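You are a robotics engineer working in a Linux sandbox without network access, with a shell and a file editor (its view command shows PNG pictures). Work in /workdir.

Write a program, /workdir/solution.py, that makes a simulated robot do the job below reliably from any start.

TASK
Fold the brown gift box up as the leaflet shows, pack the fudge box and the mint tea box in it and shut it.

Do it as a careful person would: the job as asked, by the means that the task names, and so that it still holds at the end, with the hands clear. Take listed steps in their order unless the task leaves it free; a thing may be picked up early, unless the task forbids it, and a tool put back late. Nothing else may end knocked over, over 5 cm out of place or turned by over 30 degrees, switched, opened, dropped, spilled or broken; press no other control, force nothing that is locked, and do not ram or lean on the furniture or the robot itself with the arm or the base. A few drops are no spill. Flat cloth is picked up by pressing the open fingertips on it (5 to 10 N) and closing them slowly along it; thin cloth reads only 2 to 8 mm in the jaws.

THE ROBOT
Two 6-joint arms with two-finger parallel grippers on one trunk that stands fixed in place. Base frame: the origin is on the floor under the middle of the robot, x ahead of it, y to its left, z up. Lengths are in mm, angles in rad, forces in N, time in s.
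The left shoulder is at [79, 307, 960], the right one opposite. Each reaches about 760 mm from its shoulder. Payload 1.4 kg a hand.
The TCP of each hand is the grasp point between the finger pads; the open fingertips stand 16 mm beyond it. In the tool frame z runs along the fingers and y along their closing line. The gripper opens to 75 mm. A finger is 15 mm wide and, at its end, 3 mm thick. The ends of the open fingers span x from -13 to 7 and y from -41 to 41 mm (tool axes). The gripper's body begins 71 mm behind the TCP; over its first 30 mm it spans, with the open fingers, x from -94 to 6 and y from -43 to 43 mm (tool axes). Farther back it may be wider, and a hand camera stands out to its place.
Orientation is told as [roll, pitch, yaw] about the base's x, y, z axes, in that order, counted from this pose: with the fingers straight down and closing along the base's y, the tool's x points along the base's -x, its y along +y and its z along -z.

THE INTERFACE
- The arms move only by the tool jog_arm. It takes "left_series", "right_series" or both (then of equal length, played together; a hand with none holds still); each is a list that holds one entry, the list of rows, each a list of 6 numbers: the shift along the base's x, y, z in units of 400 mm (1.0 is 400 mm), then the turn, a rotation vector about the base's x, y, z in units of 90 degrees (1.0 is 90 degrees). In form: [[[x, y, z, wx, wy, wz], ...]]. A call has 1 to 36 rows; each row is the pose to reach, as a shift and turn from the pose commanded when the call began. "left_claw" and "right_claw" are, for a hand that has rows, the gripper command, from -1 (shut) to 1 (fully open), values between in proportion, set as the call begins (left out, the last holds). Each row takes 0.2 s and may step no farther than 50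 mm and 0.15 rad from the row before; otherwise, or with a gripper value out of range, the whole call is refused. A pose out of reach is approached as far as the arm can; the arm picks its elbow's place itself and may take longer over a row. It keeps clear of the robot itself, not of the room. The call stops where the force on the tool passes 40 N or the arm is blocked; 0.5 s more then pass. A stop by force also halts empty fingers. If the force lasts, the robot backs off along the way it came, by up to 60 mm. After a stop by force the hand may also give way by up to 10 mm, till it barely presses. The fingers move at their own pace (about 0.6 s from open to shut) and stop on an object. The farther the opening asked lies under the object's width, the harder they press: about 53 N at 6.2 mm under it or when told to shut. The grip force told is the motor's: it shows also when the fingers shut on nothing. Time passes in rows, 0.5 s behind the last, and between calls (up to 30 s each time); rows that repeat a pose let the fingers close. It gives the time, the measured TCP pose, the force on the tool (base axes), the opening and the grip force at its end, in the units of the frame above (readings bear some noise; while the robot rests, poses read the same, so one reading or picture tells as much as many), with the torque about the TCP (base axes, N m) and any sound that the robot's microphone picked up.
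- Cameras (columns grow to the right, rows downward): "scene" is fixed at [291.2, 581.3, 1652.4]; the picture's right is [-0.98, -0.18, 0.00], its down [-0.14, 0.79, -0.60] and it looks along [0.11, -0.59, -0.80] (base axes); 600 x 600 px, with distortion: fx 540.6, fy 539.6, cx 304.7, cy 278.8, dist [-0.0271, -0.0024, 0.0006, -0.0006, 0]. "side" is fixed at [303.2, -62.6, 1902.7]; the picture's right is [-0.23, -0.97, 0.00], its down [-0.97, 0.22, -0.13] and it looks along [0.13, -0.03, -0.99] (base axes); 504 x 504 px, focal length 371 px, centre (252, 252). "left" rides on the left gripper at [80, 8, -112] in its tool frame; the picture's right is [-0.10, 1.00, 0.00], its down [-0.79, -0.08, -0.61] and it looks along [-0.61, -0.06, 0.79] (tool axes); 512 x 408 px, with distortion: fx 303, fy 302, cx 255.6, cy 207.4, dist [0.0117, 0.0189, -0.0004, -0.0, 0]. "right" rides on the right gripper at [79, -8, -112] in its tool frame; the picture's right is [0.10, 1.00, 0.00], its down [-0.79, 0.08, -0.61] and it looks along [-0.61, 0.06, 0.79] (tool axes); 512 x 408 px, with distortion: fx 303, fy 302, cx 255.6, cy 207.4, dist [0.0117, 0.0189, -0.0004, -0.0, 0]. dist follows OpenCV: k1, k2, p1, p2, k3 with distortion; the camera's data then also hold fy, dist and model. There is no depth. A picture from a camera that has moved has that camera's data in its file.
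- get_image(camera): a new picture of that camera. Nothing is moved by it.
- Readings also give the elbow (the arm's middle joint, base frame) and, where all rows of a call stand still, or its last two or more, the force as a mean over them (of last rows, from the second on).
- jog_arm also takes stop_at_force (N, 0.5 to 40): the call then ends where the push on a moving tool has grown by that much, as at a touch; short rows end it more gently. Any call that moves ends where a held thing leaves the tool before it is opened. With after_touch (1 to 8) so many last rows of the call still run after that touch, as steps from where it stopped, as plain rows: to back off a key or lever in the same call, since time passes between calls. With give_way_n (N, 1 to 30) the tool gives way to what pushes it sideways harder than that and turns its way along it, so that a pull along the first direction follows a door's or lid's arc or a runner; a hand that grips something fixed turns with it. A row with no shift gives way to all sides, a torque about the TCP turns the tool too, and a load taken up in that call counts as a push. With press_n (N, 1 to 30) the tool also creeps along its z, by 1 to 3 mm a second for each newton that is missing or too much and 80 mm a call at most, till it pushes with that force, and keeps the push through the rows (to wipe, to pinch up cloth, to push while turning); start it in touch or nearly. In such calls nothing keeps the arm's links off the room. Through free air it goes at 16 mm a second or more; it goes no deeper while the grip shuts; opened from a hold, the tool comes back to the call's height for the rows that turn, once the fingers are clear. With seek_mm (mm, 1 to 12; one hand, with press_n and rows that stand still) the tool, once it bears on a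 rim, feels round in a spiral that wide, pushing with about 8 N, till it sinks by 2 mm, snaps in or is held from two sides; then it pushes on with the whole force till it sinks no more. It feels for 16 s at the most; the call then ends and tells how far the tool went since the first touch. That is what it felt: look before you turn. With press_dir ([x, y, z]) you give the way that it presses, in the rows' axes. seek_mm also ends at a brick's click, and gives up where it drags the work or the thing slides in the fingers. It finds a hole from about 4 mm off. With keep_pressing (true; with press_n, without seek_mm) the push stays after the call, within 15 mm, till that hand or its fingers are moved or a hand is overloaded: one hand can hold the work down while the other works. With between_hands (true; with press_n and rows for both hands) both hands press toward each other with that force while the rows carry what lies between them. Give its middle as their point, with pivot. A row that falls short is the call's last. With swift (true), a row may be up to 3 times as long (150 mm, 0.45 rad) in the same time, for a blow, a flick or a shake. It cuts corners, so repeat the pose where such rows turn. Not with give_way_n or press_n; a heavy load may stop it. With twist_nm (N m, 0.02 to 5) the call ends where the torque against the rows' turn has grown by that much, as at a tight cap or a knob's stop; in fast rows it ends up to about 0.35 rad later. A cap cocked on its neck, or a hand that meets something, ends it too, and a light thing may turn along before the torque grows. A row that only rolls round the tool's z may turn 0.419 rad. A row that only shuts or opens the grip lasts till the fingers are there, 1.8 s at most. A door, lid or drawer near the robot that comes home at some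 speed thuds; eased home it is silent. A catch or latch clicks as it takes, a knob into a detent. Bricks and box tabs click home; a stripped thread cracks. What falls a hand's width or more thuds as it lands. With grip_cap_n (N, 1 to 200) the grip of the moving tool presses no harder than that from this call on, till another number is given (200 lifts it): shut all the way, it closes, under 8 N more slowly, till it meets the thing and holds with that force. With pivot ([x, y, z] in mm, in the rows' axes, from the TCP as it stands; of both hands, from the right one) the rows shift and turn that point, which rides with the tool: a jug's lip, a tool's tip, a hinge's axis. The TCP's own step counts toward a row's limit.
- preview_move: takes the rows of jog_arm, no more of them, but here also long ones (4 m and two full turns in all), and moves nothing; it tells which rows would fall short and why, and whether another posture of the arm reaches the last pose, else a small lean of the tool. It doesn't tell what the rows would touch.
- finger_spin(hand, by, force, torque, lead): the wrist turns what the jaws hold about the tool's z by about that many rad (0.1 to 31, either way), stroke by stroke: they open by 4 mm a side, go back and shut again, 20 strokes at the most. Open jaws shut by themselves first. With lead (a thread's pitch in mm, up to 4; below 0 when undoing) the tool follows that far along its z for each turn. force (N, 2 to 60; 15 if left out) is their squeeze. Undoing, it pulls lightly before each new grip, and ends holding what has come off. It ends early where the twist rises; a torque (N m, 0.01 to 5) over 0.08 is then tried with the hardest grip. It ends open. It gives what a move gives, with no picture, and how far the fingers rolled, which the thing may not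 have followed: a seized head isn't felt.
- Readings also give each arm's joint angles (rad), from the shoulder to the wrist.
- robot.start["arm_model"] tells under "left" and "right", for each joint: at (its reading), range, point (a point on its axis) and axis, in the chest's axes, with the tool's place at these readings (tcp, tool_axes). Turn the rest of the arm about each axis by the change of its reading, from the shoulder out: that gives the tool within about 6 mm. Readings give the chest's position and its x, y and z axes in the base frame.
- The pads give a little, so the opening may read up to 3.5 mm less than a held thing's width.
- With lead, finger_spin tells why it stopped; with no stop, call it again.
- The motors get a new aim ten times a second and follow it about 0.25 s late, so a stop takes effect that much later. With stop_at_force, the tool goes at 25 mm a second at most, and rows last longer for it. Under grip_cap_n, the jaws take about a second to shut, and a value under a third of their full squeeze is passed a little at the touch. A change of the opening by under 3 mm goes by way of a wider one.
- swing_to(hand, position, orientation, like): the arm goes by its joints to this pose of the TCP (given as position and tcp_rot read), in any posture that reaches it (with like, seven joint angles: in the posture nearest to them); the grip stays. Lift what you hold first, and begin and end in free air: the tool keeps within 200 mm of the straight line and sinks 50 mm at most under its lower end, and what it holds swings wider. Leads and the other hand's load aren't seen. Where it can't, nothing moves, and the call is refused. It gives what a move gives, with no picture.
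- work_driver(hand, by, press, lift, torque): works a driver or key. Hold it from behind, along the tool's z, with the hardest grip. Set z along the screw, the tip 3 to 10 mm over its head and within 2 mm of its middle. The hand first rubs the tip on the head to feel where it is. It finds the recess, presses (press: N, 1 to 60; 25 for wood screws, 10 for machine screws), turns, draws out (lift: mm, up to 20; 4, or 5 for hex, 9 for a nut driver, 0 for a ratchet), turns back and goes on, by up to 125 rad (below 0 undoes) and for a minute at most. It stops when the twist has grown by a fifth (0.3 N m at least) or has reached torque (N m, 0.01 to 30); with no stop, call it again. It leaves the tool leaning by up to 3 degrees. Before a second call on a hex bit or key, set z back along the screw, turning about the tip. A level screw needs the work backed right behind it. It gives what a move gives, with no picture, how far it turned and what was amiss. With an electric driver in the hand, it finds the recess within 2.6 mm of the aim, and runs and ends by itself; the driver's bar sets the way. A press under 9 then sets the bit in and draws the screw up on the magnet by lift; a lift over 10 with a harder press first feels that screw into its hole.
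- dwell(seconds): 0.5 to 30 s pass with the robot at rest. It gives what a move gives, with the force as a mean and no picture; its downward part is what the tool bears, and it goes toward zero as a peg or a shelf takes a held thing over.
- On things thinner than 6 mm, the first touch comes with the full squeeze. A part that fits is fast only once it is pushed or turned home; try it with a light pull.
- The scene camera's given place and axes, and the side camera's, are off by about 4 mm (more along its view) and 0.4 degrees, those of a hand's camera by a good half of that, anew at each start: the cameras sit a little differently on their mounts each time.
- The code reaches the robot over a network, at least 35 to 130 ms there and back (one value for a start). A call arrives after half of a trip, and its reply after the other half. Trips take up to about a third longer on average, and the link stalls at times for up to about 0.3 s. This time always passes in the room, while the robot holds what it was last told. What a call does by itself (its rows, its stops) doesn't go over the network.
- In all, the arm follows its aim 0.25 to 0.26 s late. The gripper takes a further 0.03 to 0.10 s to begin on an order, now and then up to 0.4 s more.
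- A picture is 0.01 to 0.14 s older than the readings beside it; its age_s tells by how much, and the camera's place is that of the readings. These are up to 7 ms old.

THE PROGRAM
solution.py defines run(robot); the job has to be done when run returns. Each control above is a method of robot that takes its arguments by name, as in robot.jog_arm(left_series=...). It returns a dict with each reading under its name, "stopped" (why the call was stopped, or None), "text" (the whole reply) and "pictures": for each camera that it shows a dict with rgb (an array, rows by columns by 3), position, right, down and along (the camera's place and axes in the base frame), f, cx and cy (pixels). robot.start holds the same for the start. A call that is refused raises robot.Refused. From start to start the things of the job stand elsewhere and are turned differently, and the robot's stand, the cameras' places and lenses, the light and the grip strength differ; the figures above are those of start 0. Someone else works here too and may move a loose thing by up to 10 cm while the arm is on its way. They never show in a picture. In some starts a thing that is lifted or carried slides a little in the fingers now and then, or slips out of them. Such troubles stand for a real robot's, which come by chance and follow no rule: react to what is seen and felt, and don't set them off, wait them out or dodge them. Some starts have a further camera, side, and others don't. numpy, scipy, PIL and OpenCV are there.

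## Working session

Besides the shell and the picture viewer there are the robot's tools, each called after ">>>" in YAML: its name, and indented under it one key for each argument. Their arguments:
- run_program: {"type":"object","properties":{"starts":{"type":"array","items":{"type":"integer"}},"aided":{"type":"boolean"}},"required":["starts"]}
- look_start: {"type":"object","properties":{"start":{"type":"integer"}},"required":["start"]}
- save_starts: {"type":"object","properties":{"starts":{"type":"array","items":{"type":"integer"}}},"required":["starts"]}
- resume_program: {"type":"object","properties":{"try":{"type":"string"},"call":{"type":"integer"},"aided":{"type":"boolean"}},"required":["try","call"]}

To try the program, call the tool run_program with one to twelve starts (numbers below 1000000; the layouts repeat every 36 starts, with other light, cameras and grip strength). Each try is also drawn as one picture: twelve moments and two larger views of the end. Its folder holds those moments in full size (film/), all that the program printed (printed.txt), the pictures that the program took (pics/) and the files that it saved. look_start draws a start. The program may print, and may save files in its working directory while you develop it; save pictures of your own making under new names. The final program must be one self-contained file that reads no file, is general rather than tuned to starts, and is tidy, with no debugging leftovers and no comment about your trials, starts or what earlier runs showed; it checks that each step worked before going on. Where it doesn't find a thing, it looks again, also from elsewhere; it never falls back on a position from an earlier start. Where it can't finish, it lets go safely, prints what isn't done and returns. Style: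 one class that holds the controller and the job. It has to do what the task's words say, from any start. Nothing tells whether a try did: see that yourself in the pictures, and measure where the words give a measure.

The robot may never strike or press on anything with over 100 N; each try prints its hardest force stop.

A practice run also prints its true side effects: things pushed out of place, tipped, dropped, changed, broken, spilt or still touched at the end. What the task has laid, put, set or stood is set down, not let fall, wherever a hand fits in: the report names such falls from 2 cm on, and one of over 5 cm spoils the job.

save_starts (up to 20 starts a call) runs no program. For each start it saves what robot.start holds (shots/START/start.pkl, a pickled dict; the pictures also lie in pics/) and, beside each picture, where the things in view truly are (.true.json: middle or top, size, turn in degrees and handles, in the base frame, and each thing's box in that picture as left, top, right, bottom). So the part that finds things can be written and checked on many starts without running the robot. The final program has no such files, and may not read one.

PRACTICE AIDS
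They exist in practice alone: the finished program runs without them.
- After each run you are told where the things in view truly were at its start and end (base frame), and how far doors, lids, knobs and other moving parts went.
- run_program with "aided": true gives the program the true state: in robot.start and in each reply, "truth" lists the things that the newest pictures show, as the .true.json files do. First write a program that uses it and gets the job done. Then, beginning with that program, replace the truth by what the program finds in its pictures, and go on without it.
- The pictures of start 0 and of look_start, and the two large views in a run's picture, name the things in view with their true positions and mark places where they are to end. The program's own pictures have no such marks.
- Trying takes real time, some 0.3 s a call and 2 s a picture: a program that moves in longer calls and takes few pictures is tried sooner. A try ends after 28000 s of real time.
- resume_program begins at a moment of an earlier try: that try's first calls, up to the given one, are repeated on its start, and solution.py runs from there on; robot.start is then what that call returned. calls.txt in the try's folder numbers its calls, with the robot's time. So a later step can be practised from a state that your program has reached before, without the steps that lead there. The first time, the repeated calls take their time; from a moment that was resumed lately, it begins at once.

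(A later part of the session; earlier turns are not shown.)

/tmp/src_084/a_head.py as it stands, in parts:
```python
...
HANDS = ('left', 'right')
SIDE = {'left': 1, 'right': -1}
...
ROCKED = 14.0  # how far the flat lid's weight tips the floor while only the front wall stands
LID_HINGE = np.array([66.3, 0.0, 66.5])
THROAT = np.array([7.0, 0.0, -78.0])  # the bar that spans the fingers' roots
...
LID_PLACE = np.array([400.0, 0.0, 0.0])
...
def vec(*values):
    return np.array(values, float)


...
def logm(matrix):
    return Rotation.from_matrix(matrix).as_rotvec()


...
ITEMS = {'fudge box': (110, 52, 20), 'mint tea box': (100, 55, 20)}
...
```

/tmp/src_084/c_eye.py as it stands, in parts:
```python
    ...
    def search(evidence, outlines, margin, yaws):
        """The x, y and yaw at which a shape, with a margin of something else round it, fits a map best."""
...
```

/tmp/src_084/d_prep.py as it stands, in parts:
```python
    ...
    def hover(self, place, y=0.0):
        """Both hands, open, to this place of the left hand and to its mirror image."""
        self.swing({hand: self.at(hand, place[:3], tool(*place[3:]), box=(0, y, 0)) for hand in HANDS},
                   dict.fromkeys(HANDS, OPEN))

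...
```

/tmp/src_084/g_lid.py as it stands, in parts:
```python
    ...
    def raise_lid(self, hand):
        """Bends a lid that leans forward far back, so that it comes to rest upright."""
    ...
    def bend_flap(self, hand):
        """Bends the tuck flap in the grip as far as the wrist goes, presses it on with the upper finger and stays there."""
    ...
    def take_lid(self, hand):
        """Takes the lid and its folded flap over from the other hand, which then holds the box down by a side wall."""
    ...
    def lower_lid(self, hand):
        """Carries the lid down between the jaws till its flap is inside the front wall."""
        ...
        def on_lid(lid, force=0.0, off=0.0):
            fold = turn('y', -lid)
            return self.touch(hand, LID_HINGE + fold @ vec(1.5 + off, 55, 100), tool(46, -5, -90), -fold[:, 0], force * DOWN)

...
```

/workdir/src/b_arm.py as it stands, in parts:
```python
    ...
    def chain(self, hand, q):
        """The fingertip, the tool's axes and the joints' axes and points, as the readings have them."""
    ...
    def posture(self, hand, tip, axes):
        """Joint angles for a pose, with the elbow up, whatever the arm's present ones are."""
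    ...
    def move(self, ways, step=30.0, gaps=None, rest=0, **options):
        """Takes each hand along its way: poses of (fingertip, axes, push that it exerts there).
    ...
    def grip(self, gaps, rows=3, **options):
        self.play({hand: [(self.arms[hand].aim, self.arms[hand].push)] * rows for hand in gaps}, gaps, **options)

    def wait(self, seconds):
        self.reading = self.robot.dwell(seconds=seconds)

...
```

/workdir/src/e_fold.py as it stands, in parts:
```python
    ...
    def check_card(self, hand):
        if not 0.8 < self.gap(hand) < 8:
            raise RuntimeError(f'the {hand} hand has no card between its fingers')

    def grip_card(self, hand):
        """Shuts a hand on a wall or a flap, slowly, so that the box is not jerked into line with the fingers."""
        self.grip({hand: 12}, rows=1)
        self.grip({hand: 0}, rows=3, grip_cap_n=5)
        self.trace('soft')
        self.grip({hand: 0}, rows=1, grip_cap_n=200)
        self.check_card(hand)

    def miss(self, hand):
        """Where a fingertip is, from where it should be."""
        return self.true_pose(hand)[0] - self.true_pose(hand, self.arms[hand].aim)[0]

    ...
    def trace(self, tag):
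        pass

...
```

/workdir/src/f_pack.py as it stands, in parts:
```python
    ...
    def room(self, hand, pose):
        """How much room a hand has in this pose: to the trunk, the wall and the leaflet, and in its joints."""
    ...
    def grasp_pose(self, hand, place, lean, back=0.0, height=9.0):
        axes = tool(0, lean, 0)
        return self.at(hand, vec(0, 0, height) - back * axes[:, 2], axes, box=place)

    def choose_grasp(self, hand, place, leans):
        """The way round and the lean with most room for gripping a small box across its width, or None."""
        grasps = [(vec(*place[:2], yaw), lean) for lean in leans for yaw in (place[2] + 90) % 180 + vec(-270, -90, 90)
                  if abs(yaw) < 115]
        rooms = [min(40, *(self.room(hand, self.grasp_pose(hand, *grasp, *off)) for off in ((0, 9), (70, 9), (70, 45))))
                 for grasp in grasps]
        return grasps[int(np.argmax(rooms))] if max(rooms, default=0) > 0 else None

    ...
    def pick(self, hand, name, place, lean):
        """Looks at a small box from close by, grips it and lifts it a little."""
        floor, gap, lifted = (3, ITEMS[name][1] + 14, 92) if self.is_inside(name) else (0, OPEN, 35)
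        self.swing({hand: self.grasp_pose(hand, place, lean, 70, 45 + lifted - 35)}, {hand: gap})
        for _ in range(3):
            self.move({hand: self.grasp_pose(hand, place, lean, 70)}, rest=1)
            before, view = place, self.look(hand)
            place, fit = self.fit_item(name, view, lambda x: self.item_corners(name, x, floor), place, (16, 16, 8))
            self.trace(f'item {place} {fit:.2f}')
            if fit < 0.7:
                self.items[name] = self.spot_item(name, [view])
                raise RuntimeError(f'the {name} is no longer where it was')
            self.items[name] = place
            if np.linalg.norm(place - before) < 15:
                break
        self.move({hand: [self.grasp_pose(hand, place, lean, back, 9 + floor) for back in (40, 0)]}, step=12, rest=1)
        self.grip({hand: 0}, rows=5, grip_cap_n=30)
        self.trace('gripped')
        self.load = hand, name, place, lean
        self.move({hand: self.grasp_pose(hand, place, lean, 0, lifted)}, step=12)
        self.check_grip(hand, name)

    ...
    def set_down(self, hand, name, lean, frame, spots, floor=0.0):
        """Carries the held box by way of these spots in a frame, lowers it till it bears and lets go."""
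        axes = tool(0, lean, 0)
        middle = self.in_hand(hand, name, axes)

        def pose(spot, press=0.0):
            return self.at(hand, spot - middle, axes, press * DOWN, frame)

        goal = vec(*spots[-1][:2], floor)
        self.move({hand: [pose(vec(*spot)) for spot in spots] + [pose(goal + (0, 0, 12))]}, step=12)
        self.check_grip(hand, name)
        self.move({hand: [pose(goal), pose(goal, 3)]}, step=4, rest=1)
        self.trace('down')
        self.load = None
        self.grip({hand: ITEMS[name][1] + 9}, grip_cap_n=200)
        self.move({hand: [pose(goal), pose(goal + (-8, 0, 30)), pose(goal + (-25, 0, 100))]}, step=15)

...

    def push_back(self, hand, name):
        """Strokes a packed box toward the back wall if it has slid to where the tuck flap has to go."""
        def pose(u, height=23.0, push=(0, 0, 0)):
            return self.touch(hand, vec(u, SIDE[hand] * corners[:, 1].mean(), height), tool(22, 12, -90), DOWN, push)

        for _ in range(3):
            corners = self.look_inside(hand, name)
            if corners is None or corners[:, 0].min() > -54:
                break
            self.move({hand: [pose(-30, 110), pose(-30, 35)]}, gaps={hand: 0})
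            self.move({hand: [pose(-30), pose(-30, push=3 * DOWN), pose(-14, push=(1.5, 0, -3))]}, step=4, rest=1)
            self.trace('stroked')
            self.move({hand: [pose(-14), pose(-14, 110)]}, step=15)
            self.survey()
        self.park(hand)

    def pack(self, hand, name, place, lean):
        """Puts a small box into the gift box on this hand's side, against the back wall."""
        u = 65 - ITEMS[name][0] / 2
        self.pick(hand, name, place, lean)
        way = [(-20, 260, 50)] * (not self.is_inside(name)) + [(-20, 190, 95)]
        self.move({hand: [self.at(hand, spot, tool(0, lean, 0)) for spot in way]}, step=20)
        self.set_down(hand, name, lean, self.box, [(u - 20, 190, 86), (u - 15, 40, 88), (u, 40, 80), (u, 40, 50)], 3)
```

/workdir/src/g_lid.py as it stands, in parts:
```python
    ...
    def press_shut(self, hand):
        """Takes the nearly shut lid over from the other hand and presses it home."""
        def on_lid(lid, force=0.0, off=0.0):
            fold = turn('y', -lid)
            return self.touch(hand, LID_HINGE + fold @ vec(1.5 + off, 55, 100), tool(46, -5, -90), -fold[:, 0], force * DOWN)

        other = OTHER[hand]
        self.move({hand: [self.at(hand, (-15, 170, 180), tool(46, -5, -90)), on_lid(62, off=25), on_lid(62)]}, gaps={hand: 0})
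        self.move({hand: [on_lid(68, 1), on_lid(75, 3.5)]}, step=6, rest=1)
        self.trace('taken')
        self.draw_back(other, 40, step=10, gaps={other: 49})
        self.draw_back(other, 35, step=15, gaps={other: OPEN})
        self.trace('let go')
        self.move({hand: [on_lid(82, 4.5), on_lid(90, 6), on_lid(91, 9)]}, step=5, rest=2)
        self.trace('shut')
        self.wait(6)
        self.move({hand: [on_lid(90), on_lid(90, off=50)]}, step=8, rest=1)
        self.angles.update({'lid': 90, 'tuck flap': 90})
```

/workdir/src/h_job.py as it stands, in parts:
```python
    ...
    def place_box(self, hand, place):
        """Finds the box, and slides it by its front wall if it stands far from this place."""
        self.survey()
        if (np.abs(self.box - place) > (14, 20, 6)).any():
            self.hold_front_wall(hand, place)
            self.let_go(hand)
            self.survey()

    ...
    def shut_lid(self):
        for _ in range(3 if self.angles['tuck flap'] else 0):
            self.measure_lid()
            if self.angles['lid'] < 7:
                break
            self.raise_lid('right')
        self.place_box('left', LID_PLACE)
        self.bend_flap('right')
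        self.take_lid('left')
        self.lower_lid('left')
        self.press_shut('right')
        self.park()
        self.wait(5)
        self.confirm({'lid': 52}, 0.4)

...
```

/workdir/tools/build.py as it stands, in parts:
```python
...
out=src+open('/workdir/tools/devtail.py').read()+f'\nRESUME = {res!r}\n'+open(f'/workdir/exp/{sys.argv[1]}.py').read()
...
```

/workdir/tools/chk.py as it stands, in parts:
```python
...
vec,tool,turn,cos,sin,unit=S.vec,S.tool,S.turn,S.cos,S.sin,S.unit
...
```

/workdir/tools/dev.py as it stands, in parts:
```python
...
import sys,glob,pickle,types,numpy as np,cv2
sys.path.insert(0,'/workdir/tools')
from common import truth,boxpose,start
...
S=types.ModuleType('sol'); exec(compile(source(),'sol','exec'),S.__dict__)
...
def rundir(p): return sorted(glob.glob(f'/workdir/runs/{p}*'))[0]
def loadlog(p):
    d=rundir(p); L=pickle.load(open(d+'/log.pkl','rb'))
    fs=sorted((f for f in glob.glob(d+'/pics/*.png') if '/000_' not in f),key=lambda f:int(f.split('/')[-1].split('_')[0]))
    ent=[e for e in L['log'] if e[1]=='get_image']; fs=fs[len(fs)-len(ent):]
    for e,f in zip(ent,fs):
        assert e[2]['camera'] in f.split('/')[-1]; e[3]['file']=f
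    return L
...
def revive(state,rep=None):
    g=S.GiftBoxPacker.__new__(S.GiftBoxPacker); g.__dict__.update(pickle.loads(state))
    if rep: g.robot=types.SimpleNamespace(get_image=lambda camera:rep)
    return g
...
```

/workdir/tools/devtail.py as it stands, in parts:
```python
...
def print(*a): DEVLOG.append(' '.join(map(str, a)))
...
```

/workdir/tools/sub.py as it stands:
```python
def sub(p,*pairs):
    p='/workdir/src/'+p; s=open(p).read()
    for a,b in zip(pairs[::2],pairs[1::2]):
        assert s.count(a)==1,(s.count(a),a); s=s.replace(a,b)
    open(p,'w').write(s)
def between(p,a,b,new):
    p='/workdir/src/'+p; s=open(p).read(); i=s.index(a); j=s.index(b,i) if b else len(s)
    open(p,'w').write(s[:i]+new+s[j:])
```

>>> resume_program:
  try: "047_start14"
  call: 421
  aided: true

```text
start 14: the program ran to its end; ended at 812 s after 97 calls; force stops 0; side effects: none; picture: runs/086_start14/film.png
truly, at the start (base frame, mm): brown gift box middle [305.0, -44.0, 741.0], turned -75.0 degrees; fudge box middle [209.0, 333.0, 750.0], turned -4.0 degrees; brown gift box inside top [309.0, -43.0, 743.0], turned -75.0 degrees; mint tea box middle [247.0, -374.0, 750.0], turned 145.0 degrees; brown gift box left outer wall middle [268.0, 87.0, 741.0], turned to 0.0 degrees (shut 90.0, open 0.0); brown gift box left back ear middle [362.0, 105.0, 741.0], turned to 0.0 degrees (shut 90.0, open 0.0); brown gift box left wall top middle [259.0, 122.0, 741.0], turned to 0.0 degrees (shut 90.0, open 0.0); brown gift box left inner wall middle [249.0, 156.0, 741.0], turned to 0.0 degrees (shut 90.0, open 0.0); brown gift box back wall middle [398.0, -18.0, 741.0], turned to -0.0 degrees (shut 90.0, open 0.0); brown gift box left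 front ear middle [179.0, 55.0, 741.0], turned to -0.0 degrees (shut 90.0, open 0.0); brown gift box left lid wing middle [459.0, 119.0, 741.0], turned to 0.0 degrees (shut 90.0, open 0.0); brown gift box right front ear middle [247.0, -193.0, 741.0], turned to -0.0 degrees (shut 90.0, open 0.0); brown gift box right outer wall middle [341.0, -175.0, 741.0], turned to 0.0 degrees (shut 90.0, open 0.0); brown gift box right wall top middle [351.0, -210.0, 741.0], turned to 0.0 degrees (shut 90.0, open 0.0); brown gift box front wall middle [212.0, -70.0, 741.0], turned to 0.0 degrees (shut 90.0, open 0.0); brown gift box lid middle [489.0, 7.0, 741.0], turned to -0.0 degrees (shut 90.0, open 0.0)
truly, at the end (base frame, mm): brown gift box middle [387.0, 6.0, 741.0], turned -88.0 degrees; fudge box middle [381.0, 50.0, 753.0], turned -6.0 degrees; brown gift box inside top [391.0, 6.0, 743.0], turned -88.0 degrees; mint tea box middle [385.0, -47.0, 753.0], turned -175.0 degrees; brown gift box tuck flap middle [463.0, 8.0, 960.0], turned to 1.1 degrees (shut 90.0, open 0.0); brown gift box left lid wing middle [432.0, 107.0, 871.0], turned to 70.2 degrees (shut 90.0, open 0.0); brown gift box lid middle [457.0, 8.0, 869.0], turned to -1.2 degrees (shut 90.0, open 0.0); brown gift box left wall top middle [383.0, 106.0, 807.0], turned to 81.5 degrees (shut 90.0, open 0.0); brown gift box right lid wing middle [437.0, -92.0, 871.0], turned to 72.8 degrees (shut 90.0, open 0.0); brown gift box left inner wall middle [384.0, 102.0, 775.0], turned to 97.8 degrees (shut 90.0, open 0.0); brown gift box left outer wall middle [383.0, 109.0, 774.0], turned to 89.6 degrees (shut 90.0, open 0.0); box leaflet middle [629.0, -363.0, 873.0], turned -96.0 degrees; brown gift box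 back wall middle [452.0, 8.0, 774.0], turned to 87.4 degrees (shut 90.0, open 0.0); brown gift box right wall top middle [390.0, -94.0, 807.0], turned to 79.2 degrees (shut 90.0, open 0.0); brown gift box left front ear middle [348.0, 105.0, 773.0], turned to 89.6 degrees (shut 90.0, open 0.0); brown gift box right outer wall middle [390.0, -98.0, 774.0], turned to 89.7 degrees (shut 90.0, open 0.0)
truly, parts that move: brown gift box left outer wall turns from 90 (shut) to 0 (open) degrees: 0 at the start, 0 to 89.6 on the way, 89.6 at the end; brown gift box left back ear turns from 90 (shut) to 0 (open) degrees: 0 at the start, 0 to 89.6 on the way, 89.6 at the end; brown gift box left wall top turns from 90 (shut) to 0 (open) degrees: 0 at the start, 0 to 81.6 on the way, 81.5 at the end; brown gift box left inner wall turns from 90 (shut) to 0 (open) degrees: 0 at the start, 0 to 97.8 on the way, 97.8 at the end; brown gift box back wall turns from 90 (shut) to 0 (open) degrees: -0 at the start, -0 to 87.6 on the way, 87.4 at the end; brown gift box left front ear turns from 90 (shut) to 0 (open) degrees: -0 at the start, -0 to 89.6 on the way, 89.6 at the end; brown gift box left lid wing turns from 90 (shut) to 0 (open) degrees: 0 at the start, 0 to 89.5 on the way, 70.2 at the end; brown gift box right front ear turns from 90 (shut) to 0 (open) degrees: -0 at the start, -0 to 89.6 on the way, 89.6 at the end
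```

```bash
cd /workdir && cut -c1-220 runs/086_start14/dev.txt; cat runs/086_start14/printed.txt | head
```

```text
#430 EST 0.51 [399.   -0.8  -1.7] d[ 1.  -1.8 -0.4]  | bawa=88 Lliwi=87 Rliwi=90 box[396, -4, 741]-1/0
   REL [('f', array([ 7., 44., 12.]), 0.0), ('m', array([ 12., -39.,  12.]), 179.0)] [396.0, -4.0, 741.0] -1.0
#433 forward L[-30  34  29] e[ 7 -1  4] a2 F[3 0 2] g0.0 | bawa=88 Lliwi=87 Rliwi=90 box[390, -3, 741]0/0
#440 EST 0.48 [392.4  -0.3  -0.1] d[-6.6  0.6  1.6]  | bawa=88 Lliwi=87 Rliwi=90 box[390, -3, 741]0/0
   REL [('f', array([ 6., 44., 12.]), 0.0), ('m', array([ 11., -39.,  12.]), 179.0)] [390.0, -3.0, 741.0] 0.0
#443 inside [400.7  23.7  -4.8] 0.95 L[-12  26 135] e[-2  1  0] a0 F[-2  3  0] g74.7 | bawa=88 Lliwi=88 Rliwi=90 box[393, -18, 741]-2/0
   REL [('f', array([ 6., 45., 12.]), 0.0), ('m', array([ 11., -39.,  12.]), 179.0)] [394.0, -11.0, 741.0] -2.0
#447 forward R[-34  34  27] e[ 3 -1  2] a1 F[ 3 -1  2] g0.0 | bawa=88 Lliwi=70 Rliwi=90 box[394, -11, 741]-2/0
#454 EST 0.48 [397.2  -8.2  -2.7] d[ 4.8 -8.  -2.7]  | bawa=88 Lliwi=70 Rliwi=90 box[394, -11, 741]-2/0
   REL [('f', array([ 6., 45., 12.]), 0.0), ('m', array([ -2., -39.,  12.]), 179.0)] [394.0, -11.0, 741.0] -2.0
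#457 inside [404.3 -25.7   1.3] 0.84 R[-12  25 136] e[-2  0  1] a0 F[-2  2  0] g74.8 | bawa=88 Lliwi=70 Rliwi=90 box[400, 6, 741]2/0
   REL [('f', array([ 7., 44., 12.]), 0.0), ('m', array([ -2., -40.,  12.]), -182.0)] [400.0, 3.0, 741.0] 2.0
#464 EST 0.42 [402.2   7.    1.6] d[ 5.1 15.2  4.3]  | bawa=88 Lliwi=70 Rliwi=72 box[400, 3, 741]2/0
   REL [('f', array([ 7., 44., 12.]), 0.0), ('m', array([ -2., -40.,  12.]), -182.0)] [400.0, 3.0, 741.0] 2.0
#468 gripped soft 0 1.4 s 49.9 L[ 70  35 232] e[-2  0 -3] a0 F[-2  0  0] g2.2 | bawa=88 Lliwi=70 li=-2 Rliwi=73 tufl=2 box[397, -6, 742]9/0
   REL [('f', array([-7., 39., 11.]), 0.0), ('m', array([ -0., -48.,  11.]), -176.0)] [397.0, -6.0, 742.0] 9.0
#478 EST 0.47 [401.2  -1.6   7.9] d[-1.  -8.6 -0.8]  | bawa=88 Lliwi=70 Rliwi=73 box[398, -5, 741]9/0
   REL [('f', array([-7., 39., 12.]), 0.0), ('m', array([ -1., -47.,  12.]), -177.0)] [398.0, -5.0, 741.0] 9.0
#482 gripped soft 0 1.4 s 49.7 L[ 69  34 232] e[-3 -1 -3] a1 F[-3  0  0] g2.0 | bawa=88 Lliwi=70 li=-3 Rliwi=73 tufl=2 box[393, 3, 742]1/0
   REL [('f', array([-4., 43., 11.]), -8.0), ('m', array([ -4., -48.,  12.]), -179.0)] [393.0, 3.0, 742.0] 1.0
#492 EST 0.49 [396.5   9.4   0.7] d[-4.7 11.  -0.2]  | bawa=88 Lliwi=70 Rliwi=73 box[394, 6, 741]1/0
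   REL [('f', array([-4., 42., 12.]), -8.0), ('m', array([ -4., -49.,  12.]), -180.0)] [394.0, 6.0, 741.0] 1.0
#497 soft L[ 70  35 233] e[-2  0 -2] a1 F[-2  1  0] g2.6 | bawa=88 Lliwi=70 Rliwi=73 box[393, -3, 742]8/0
#498 gripped soft 1 3.9 s 50.2 L[ 71  36 233] e[-1  1 -2] a0 F[-2  0  0] g2.0 | bawa=88 Lliwi=70 Rliwi=73 box[393, -3, 742]8/0
   REL [('f', array([-4., 44., 11.]), -7.0), ('m', array([ -5., -51.,  11.]), -177.0)] [393.0, -3.0, 742.0] 8.0
#508 EST 0.46 [395.3   2.1   7.4] d[-1.2 -7.4 -0.2]  | bawa=88 Lliwi=70 Rliwi=73 box[393, -3, 741]8/0
   REL [('f', array([-4., 44., 12.]), -8.0), ('m', array([ -5., -51.,  12.]), -177.0)] [393.0, -3.0, 741.0] 8.0
#513 soft L[ 72  33 234] e[ 0 -2  0] a1 F[ 0 -2  0] g3.0 | bawa=88 Lliwi=70 li=-4 Rliwi=73 tufl=3 box[387, 5, 742]2/0
#514 gripped soft 1 2.9 s 5.4 L[ 72  34 234] e[ 0 -1  0] a1 F[ 1 -2  0] g3.0 | bawa=87 Lliwi=70 li=-4 Rliwi=73 tufl=3 box[387, 5, 742]2/0
   REL [('f', array([-4., 45., 11.]), -7.0), ('m', array([ -4., -52.,  11.]), -177.0)] [387.0, 5.0, 742.0] 2.0
```

```bash
cd /workdir && cat > /tmp/i2.py <<'EOF'
import sys,os; sys.path.insert(0,'/workdir/tools')
from chk import *
for r in sys.argv[1:]:
    d=rundir(r); L=pickle.load(open(d+'/log.pkl','rb')); prev={}; print(r)
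    tags={}
    for l in open(d+'/dev.txt'):
        if l[0]=='#': tags.setdefault(int(l[1:].split()[0]),' '.join(l.split()[1:3]))
    for n,name,kw,rep,st in L['log']:
        T={t['name'].replace('brown gift box ',''):t for t in rep.get('truth') or []}
        b=T.get('brown gift box')
        if not b: continue
        for k,l in (('fudge box',55),('mint tea box',50)):
            m=T.get(k)
            if not m: continue
            p=(np.array(m['centre'])-b['centre'])@turn('z',b['yaw']+90)
            if abs(p[0])<40 and abs(p[1])<70 and p[2]<13.5:
                if k in prev and abs(p[0]-prev[k])>1.9: print('  ',n,k[0],round(p[0]-prev[k]),'->',round(p[0]-l),{a:v for a,v in kw.items() if 'claw' in a},b['tilt'],tags.get(n),tags.get(n+1))
                prev[k]=p[0]
EOF
python3 /tmp/i2.py 081_start16 081_start24 084_start66 076_start12 081_start2 079_start0 085_start38; grep -n "grip({hand: 0" src/*.py
```

```text
081_start16
   625 f -3 -> -56 {'right_claw': -1.0} 0 None box held
   712 f -3 -> -58 {'right_claw': -1.0} 0 None box held
   795 f -2 -> -60 {'right_claw': -1.0} 0 None box held
081_start24
   558 f -2 -> -50 {'right_claw': -1.0} 0 None box held
   713 f -2 -> -54 {'right_claw': -1.0} 2 None lid held
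084_start66
   456 f -2 -> -52 {'right_claw': -1.0} 0 None lid held
   456 m -12 -> -50 {'right_claw': -1.0} 0 None lid held
076_start12
   548 f -3 -> -51 {'left_claw': 0.14666666666666672} 4 handed L[ handed L[
   548 m -2 -> -40 {'left_claw': 0.14666666666666672} 4 handed L[ handed L[
081_start2
   783 f -2 -> -53 {'right_claw': -1.0} 0 None box held
079_start0
085_start38
src/e_fold.py:36:        self.grip({hand: 0}, rows=3, grip_cap_n=5)
src/e_fold.py:38:        self.grip({hand: 0}, rows=1, grip_cap_n=200)
src/e_fold.py:114:            self.grip({hand: 0}, rows=5, grip_cap_n=14)
src/e_fold.py:211:        self.grip({hand: 0}, rows=4)
src/e_fold.py:225:        self.grip({hand: 0.6}, rows=4)
src/f_pack.py:72:        self.grip({hand: 0}, rows=5, grip_cap_n=30)
src/g_lid.py:28:        self.grip({hand: 0}, rows=4)
```

```bash
cd /workdir && cat > /tmp/ed.py <<'EOF'
import sys; sys.path.insert(0,'/workdir/tools')
from sub import *
between('f_pack.py','    def push_back(self','    def pack(self','')
sub('e_fold.py',
'''        self.trace('soft')
        self.grip({hand: 0}, rows=1, grip_cap_n=200)
''','''        self.grip({hand: 0}, rows=3, grip_cap_n=200)
''',
'''        self.grip({hand: 0}, rows=4)
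        self.check_card(hand)
''','''        self.grip_card(hand)
''')
sub('g_lid.py',
'''        self.grip({hand: 0}, rows=4)
        self.check_card(hand)
''','''        self.grip_card(hand)
''',
'''        self.trace('shut')
        self.wait(6)
        self.move({hand: [on_lid(90), on_lid(90, off=50)]}, step=8, rest=1)
        self.angles.update({'lid': 90, 'tuck flap': 90})''',
'''        self.trace('shut')
        self.wait(6)
        ajar = self.miss(hand)[2] > 8
        self.move({hand: [on_lid(90), on_lid(90, off=50)]}, step=8, rest=1)
        self.angles.update({'lid': 80 if ajar else 90, 'tuck flap': 90})
        if ajar:
            raise RuntimeError('the lid does not go all the way down')''')
sub('h_job.py',
'''            if self.angles['lid'] < 7:
                break
            self.raise_lid('right')
        self.place_box('left', LID_PLACE)
        self.bend_flap('right')
        self.take_lid('left')
        self.lower_lid('left')
''','''            if not 7 < self.angles['lid'] < TUCKED:
                break
            self.raise_lid('right')
        if self.angles['lid'] < TUCKED:
            self.place_box('left', LID_PLACE)
            self.bend_flap('right')
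            self.take_lid('left')
            self.lower_lid('left')
''')
sub('a_head.py',
'''LID_HINGE = ''','''TUCKED = 68.0  # a lid rests farther down than this only with its flap inside the box
LID_HINGE = ''',
'''        self.load = None
''','''        self.load = None
        self.grasps_tried = []
''')
sub('f_pack.py',
'''        grasps = [(vec(*place[:2], yaw), lean) for lean in leans for yaw in (place[2] + 90) % 180 + vec(-270, -90, 90)
                  if abs(yaw) < 115]
''','''        def failures(pose, lean):
            return sum(lean == other and np.abs(pose - where).max() < 25 for where, other in self.grasps_tried)

        poses = [vec(*place[:2], yaw) for yaw in (place[2] + 90) % 180 + vec(-270, -90, 90) if abs(yaw) < 115]
        grasps = [(pose, lean) for lean in leans for pose in poses if failures(pose, lean) < 2]
''',
'''        floor, gap, lifted = (3,''','''        self.grasps_tried.append((place, lean))
        floor, gap, lifted = (3,''',
'''        self.load = None
        self.grip({hand: ITEMS''','''        self.load, self.grasps_tried = None, []
        self.grip({hand: ITEMS''')
EOF
python3 /tmp/ed.py; cat > exp/pv.py <<'EOF'
def experiment(g):
    rng=np.random.default_rng(1); out=[]; g.leaflet=vec(900,0,0); g.table=(150,900,-700,700)
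    for hand in HANDS:
        s=SIDE[hand]
        g.hover((300,400,200,0,10,0))
        while len(out)<(250 if hand=='left' else 500):
            place=vec(rng.uniform(190,330),s*rng.uniform(250,520),rng.uniform(-115,115)); lean=rng.choice([30,30,30,15,0,45,-15]); back,h=[(0,9),(70,9),(70,45)][rng.integers(3)]
            pose=g.grasp_pose(hand,place,lean,back,h); r=g.room(hand,pose)
            if not -15<r<45: continue
            q=g.posture(hand,*pose[:2]); tip,axes=pose[:2]; tcp=tip-16*axes[:,2]; p0,a0=g.arms[hand].sent
            rows=[np.r_[(p-p0)/400,logm(axes@a0.T)/(np.pi/2)].tolist() for p in (tcp+(70,0,60),tcp)]
            rep=g.robot.r.preview_move(**{hand+'_series':[rows]})
            out.append((hand,place,lean,back,h,r,q,rep['text']))
    pickle.dump(out,open('pv.pkl','wb'))
EOF
python3 tools/build.py pv
```

```text
(no output)
```

>>> run_program:
  starts: [37]
  aided: true

```text
start 37: the program ran to its end; ended at 48 s after 502 calls; force stops 0; side effects: none; picture: runs/087_start37/film.png
truly, at the start (base frame, mm): brown gift box middle [330.0, -16.0, 741.0], turned -78.0 degrees; fudge box middle [536.0, 290.0, 750.0], turned -54.0 degrees; brown gift box inside top [334.0, -15.0, 743.0], turned -78.0 degrees; mint tea box middle [236.0, -504.0, 750.0], turned 99.0 degrees; brown gift box right inner wall middle [373.0, -218.0, 741.0], turned to 0.0 degrees (shut 90.0, open 0.0); brown gift box right wall top middle [365.0, -184.0, 741.0], turned to 0.0 degrees (shut 90.0, open 0.0); brown gift box right outer wall middle [358.0, -149.0, 741.0], turned to 0.0 degrees (shut 90.0, open 0.0); brown gift box right front ear middle [263.0, -161.0, 741.0], turned to -0.0 degrees (shut 90.0, open 0.0); brown gift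 box right back ear middle [450.0, -122.0, 741.0], turned to 0.0 degrees (shut 90.0, open 0.0); brown gift box front wall middle [236.0, -36.0, 741.0], turned to 0.0 degrees (shut 90.0, open 0.0); brown gift box left inner wall middle [287.0, 187.0, 741.0], turned to 0.0 degrees (shut 90.0, open 0.0); brown gift box back wall middle [424.0, 4.0, 741.0], turned to -0.0 degrees (shut 90.0, open 0.0); brown gift box right lid wing middle [542.0, -90.0, 741.0], turned to 0.0 degrees (shut 90.0, open 0.0); brown gift box left wall top middle [294.0, 153.0, 741.0], turned to 0.0 degrees (shut 90.0, open 0.0); brown gift box left outer wall middle [302.0, 117.0, 741.0], turned to 0.0 degrees (shut 90.0, open 0.0); box leaflet middle [639.0, -415.0, 873.0], turned -95.0 degrees
truly, at the end (base frame, mm): brown gift box middle [330.0, -16.0, 741.0], turned -78.0 degrees; fudge box middle [536.0, 290.0, 750.0], turned -54.0 degrees; brown gift box inside top [334.0, -15.0, 743.0], turned -78.0 degrees; mint tea box middle [236.0, -504.0, 750.0], turned 99.0 degrees; brown gift box right inner wall middle [373.0, -218.0, 741.0], turned to 0.0 degrees (shut 90.0, open 0.0); brown gift box left inner wall middle [287.0, 187.0, 741.0], turned to 0.0 degrees (shut 90.0, open 0.0); brown gift box right wall top middle [365.0, -184.0, 741.0], turned to 0.0 degrees (shut 90.0, open 0.0); brown gift box left wall top middle [294.0, 153.0, 741.0], turned to 0.0 degrees (shut 90.0, open 0.0); brown gift box right front ear middle [263.0, -161.0, 741.0], turned to -0.0 degrees (shut 90.0, open 0.0); brown gift box right outer wall middle [358.0, -149.0, 741.0], turned to 0.0 degrees (shut 90.0, open 0.0); brown gift box left outer wall middle [302.0, 117.0, 741.0], turned to 0.0 degrees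 (shut 90.0, open 0.0); brown gift box left back ear middle [397.0, 130.0, 741.0], turned to 0.0 degrees (shut 90.0, open 0.0); box leaflet middle [639.0, -415.0, 873.0], turned -95.0 degrees; brown gift box left front ear middle [210.0, 91.0, 741.0], turned to -0.0 degrees (shut 90.0, open 0.0); brown gift box right back ear middle [450.0, -122.0, 741.0], turned to 0.0 degrees (shut 90.0, open 0.0); brown gift box left lid wing middle [494.0, 138.0, 741.0], turned to 0.0 degrees (shut 90.0, open 0.0)
truly, parts that move: brown gift box right inner wall turns from 90 (shut) to 0 (open) degrees: 0 at the start, 0 to 0 on the way, 0 at the end; brown gift box right wall top turns from 90 (shut) to 0 (open) degrees: 0 at the start, 0 to 0 on the way, 0 at the end; brown gift box right outer wall turns from 90 (shut) to 0 (open) degrees: 0 at the start, 0 to 0 on the way, 0 at the end; brown gift box right front ear turns from 90 (shut) to 0 (open) degrees: -0 at the start, -0 to -0 on the way, -0 at the end; brown gift box right back ear turns from 90 (shut) to 0 (open) degrees: 0 at the start, 0 to 0 on the way, 0 at the end; brown gift box front wall turns from 90 (shut) to 0 (open) degrees: 0 at the start, 0 to 0 on the way, 0 at the end; brown gift box left inner wall turns from 90 (shut) to 0 (open) degrees: 0 at the start, 0 to 0 on the way, 0 at the end; brown gift box back wall turns from 90 (shut) to 0 (open) degrees: -0 at the start, -0 to -0 on the way, -0 at the end
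```

```bash
cd /workdir && python3 - <<'EOF'
import sys,re; sys.path.insert(0,'/workdir/tools')
from chk import *
O=pickle.load(open('runs/087_start37/pv.pkl','rb')); g=revive(loadlog('087')['end'])
from collections import Counter
print(Counter(re.sub(r'[-0-9.]+','#',o[-1])[:130] for o in O).most_common(6))
rows=[]
for hand,place,lean,back,h,r,q,t in O:
    tip,axes,axis,pt=g.chain(hand,q); cam=tip+axes@vec(80,0,-128); m=re.search(r"row (\d).*body; short by ([0-9.]+)",t)
    rows.append((bool(m),r,float(m[2]) if m else 0,m and m[1],hand[0],lean,place[2]*S.SIDE[hand],cam*(1,S.SIDE[hand],1),np.degrees(q)))
for x in sorted([r for r in rows if r[0]],key=lambda r:-r[1])[:45]: print(*[round(v) if isinstance(v,float) else v for v in x[1:]])
for lo in range(-15,45,5): s=[r[0] for r in rows if lo<=r[1]<lo+5]; print(lo,len(s),sum(s))
EOF
```

```text
[('every row is in reach', 385), ("left hand would fall short: row # (row #: the arm would meet the robot's body; short by # mm and # rad; no clear posture reaches t", 50), ("right hand would fall short: row # (row #: the arm would meet the robot's body; short by # mm and # rad; no clear posture reaches ", 49), ('left hand would fall short: row # (row #: joint # at its end (# is at the shoulder); short by # mm and # rad; another posture of t', 6), ("left hand would fall short: row #, # (row #: the arm would meet the robot's body; short by # mm and # rad; no clear posture reache", 5), ("right hand would fall short: row #, # (row #: the arm would meet the robot's body; short by # mm and # rad; no clear posture reach", 3)]
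43 9 2 l 0 -62 [153.6 493.  983. ] [-28.8 -17.  144.4  52.6  90.  -90.5]
42 7 2 r 0 -70 [170.9 419.  983. ] [ -0.9 -22.8 147.9  54.9  90.  -71.1]
40 34 2 l 15 29 [119.9 313.6 955.5] [-23.2 -24.6 148.8  40.8  91.6   5.9]
33 24 2 l 15 9 [ 69.4 362.  955.5] [-34.3 -32.4 152.5  46.4  83.5 -25. ]
32 21 2 r 15 -38 [104.9 330.8 955.5] [ 14.9 -34.2 153.2  47.2  84.2 -22.3]
30 16 2 l 15 6 [134.6 271.8 919.5] [  5.6 -15.  152.3  28.   92.9  11. ]
29 11 2 r 30 -77 [168.1 414.  916.5] [-15.9 -27.1 153.1  55.6  60.  -93.2]
25 14 2 r 30 -63 [133.7 448.6 916.5] [-35.1 -25.  152.1  57.7  60.3 -99.6]
24 38 2 l 0 13 [118.5 294.2 947. ] [ -7.2 -10.  148.7  41.3  90.    6.1]
23 6 2 l 30 -3 [127.1 335.7 916.5] [-11.9 -32.  157.5  25.3  82.4 -13.3]
22 48 2 r 30 46 [ 89.6 365.9 916.5] [-55.5 -32.2 157.7  24.8  85.3  -8.1]
22 40 2 r 30 58 [101.4 182.  916.5] [ 30.7 -39.2 157.9  60.5 120.   88.3]
22 20 2 l 30 -28 [ 55.6 498.7 916.5] [-67.6 -14.3 145.5  51.7  60.1 -95.8]
22 13 2 r 30 -26 [ 60.9 444.8 916.5] [-56.4 -29.2 154.1  50.5  60.3 -80.7]
22 13 2 l 30 6 [ 28.3 452.2 916.5] [-73.3 -21.4 150.5  38.3  62.5 -64.2]
22 23 2 r 30 -72 [146.5 434.  916.5] [ -27.5  -27.4  153.3   59.7   60.5 -101.2]
21 58 2 r 30 43 [ 87.1 362.8 916.5] [-54.  -33.8 158.3  25.9  84.6  -9.4]
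21 7 2 r 30 112 [258.  290.9 880.5] [-21.3  -7.8 150.3  38.  120.   90.9]
21 6 2 l 30 64 [144.9 250.5 916.5] [-10.6 -38.3 158.5  40.8 113.6  49.3]
21 4 2 r 30 -49 [114.6 391.4 916.5] [-16.  -40.1 158.7  47.9  63.  -62.1]
18 22 2 l 30 -12 [ 32.7 396.  916.5] [-57.2 -45.5 160.   53.8  62.1 -66.2]
18 17 2 l 0 -71 [170.2 372.8 947. ] [ 16.4 -16.2 153.2  43.1  90.  -54.5]
16 65 2 r 30 7 [105.2 289.6 916.5] [  0.3 -41.5 160.9  30.8  93.6   6.2]
16 7 2 r 30 89 [212.4 252.7 880.5] [-12.1 -16.6 156.8  32.4 119.2  75.1]
16 79 2 l 30 18 [ 58.3 360.7 916.5] [-48.7 -44.7 161.2  37.1  75.  -27.6]
16 27 2 r 30 59 [119.4 279.7 916.5] [-25.6 -45.  161.2  38.  105.9  29.5]
15 10 2 r 30 50 [108.5 243.1 916.5] [ -2.5 -47.7 161.3  45.  111.5  43.2]
14 6 2 l -15 -70 [199.6 460.7 893.4] [-10.7  14.2 154.3  14.1 104.8 -80.1]
13 10 2 r 30 85 [201.8 218.4 880.5] [  0.6 -17.2 157.1  37.5 119.9  84.7]
13 6 2 r 15 93 [214.5 160.9 919.5] [ 12.6 -16.3 152.5  47.8 104.5 105.6]
13 87 2 r 30 1 [ 85.5 300.5 916.5] [ -1.1 -49.2 162.7  36.5  90.   -0.1]
12 7 1 r 30 19 [ 44.2 345.9 916.4] [-49.9 -52.7 162.8  43.6  74.9 -27.7]
12 22 2 r 15 81 [177.6 247.9 919.5] [-21.2 -23.3 156.8  38.8 102.9  58.6]
12 4 2 l 30 75 [191.2 201.5 880.5] [  7.9 -16.6 156.7  36.  119.8  82.2]
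10 93 2 l 30 -15 [ 62.6 322.5 916.4] [ -1.6 -59.7 164.1  46.5  82.  -14.1]
9 23 1 l 30 21 [ 33.7 318.7 916.4] [-43.8 -64.6 164.3  52.4  78.6 -20.4]
9 26 2 r 15 -82 [175.8 464.6 919.5] [ -24.8  -19.1  154.3   49.3   75.6 -107.5]
9 10 2 l 15 -34 [105.9 349.1 919.5] [  4.2 -28.8 159.7  36.   82.6 -28.8]
9 38 1 r 30 -1 [ 39.7 286.9 916.5] [ 13.4 -68.1 164.7  54.1  96.2  10.9]
7 13 2 l 15 -33 [100.4 449.8 919.5] [-35.6 -18.2 153.8  38.8  76.1 -67.5]
6 6 2 l -15 109 [214.7 259.5 997. ] [-37.9 -22.1 152.6  54.4  75.8  70.9]
4 6 2 r 45 -28 [180.6 398.7 782.9] [-24.8  13.3 166.3 -31.   55.9 -42.6]
3 23 2 r 30 85 [186.9 170.3 880.5] [ 20.3 -14.6 155.6  47.4 118.9 106.9]
2 29 2 l 15 40 [ 96.5 217.5 919.6] [  7.  -33.3 161.3  41.7 100.9  46.1]
1 16 2 l -15 109 [260.6 303.  893.3] [-39.5  16.9 150.1  18.4  76.   68.8]
-15 28 20
-10 67 27
-5 27 11
0 33 8
5 35 7
10 31 7
15 29 7
20 56 13
25 70 2
30 49 2
35 29 0
40 46 3
```

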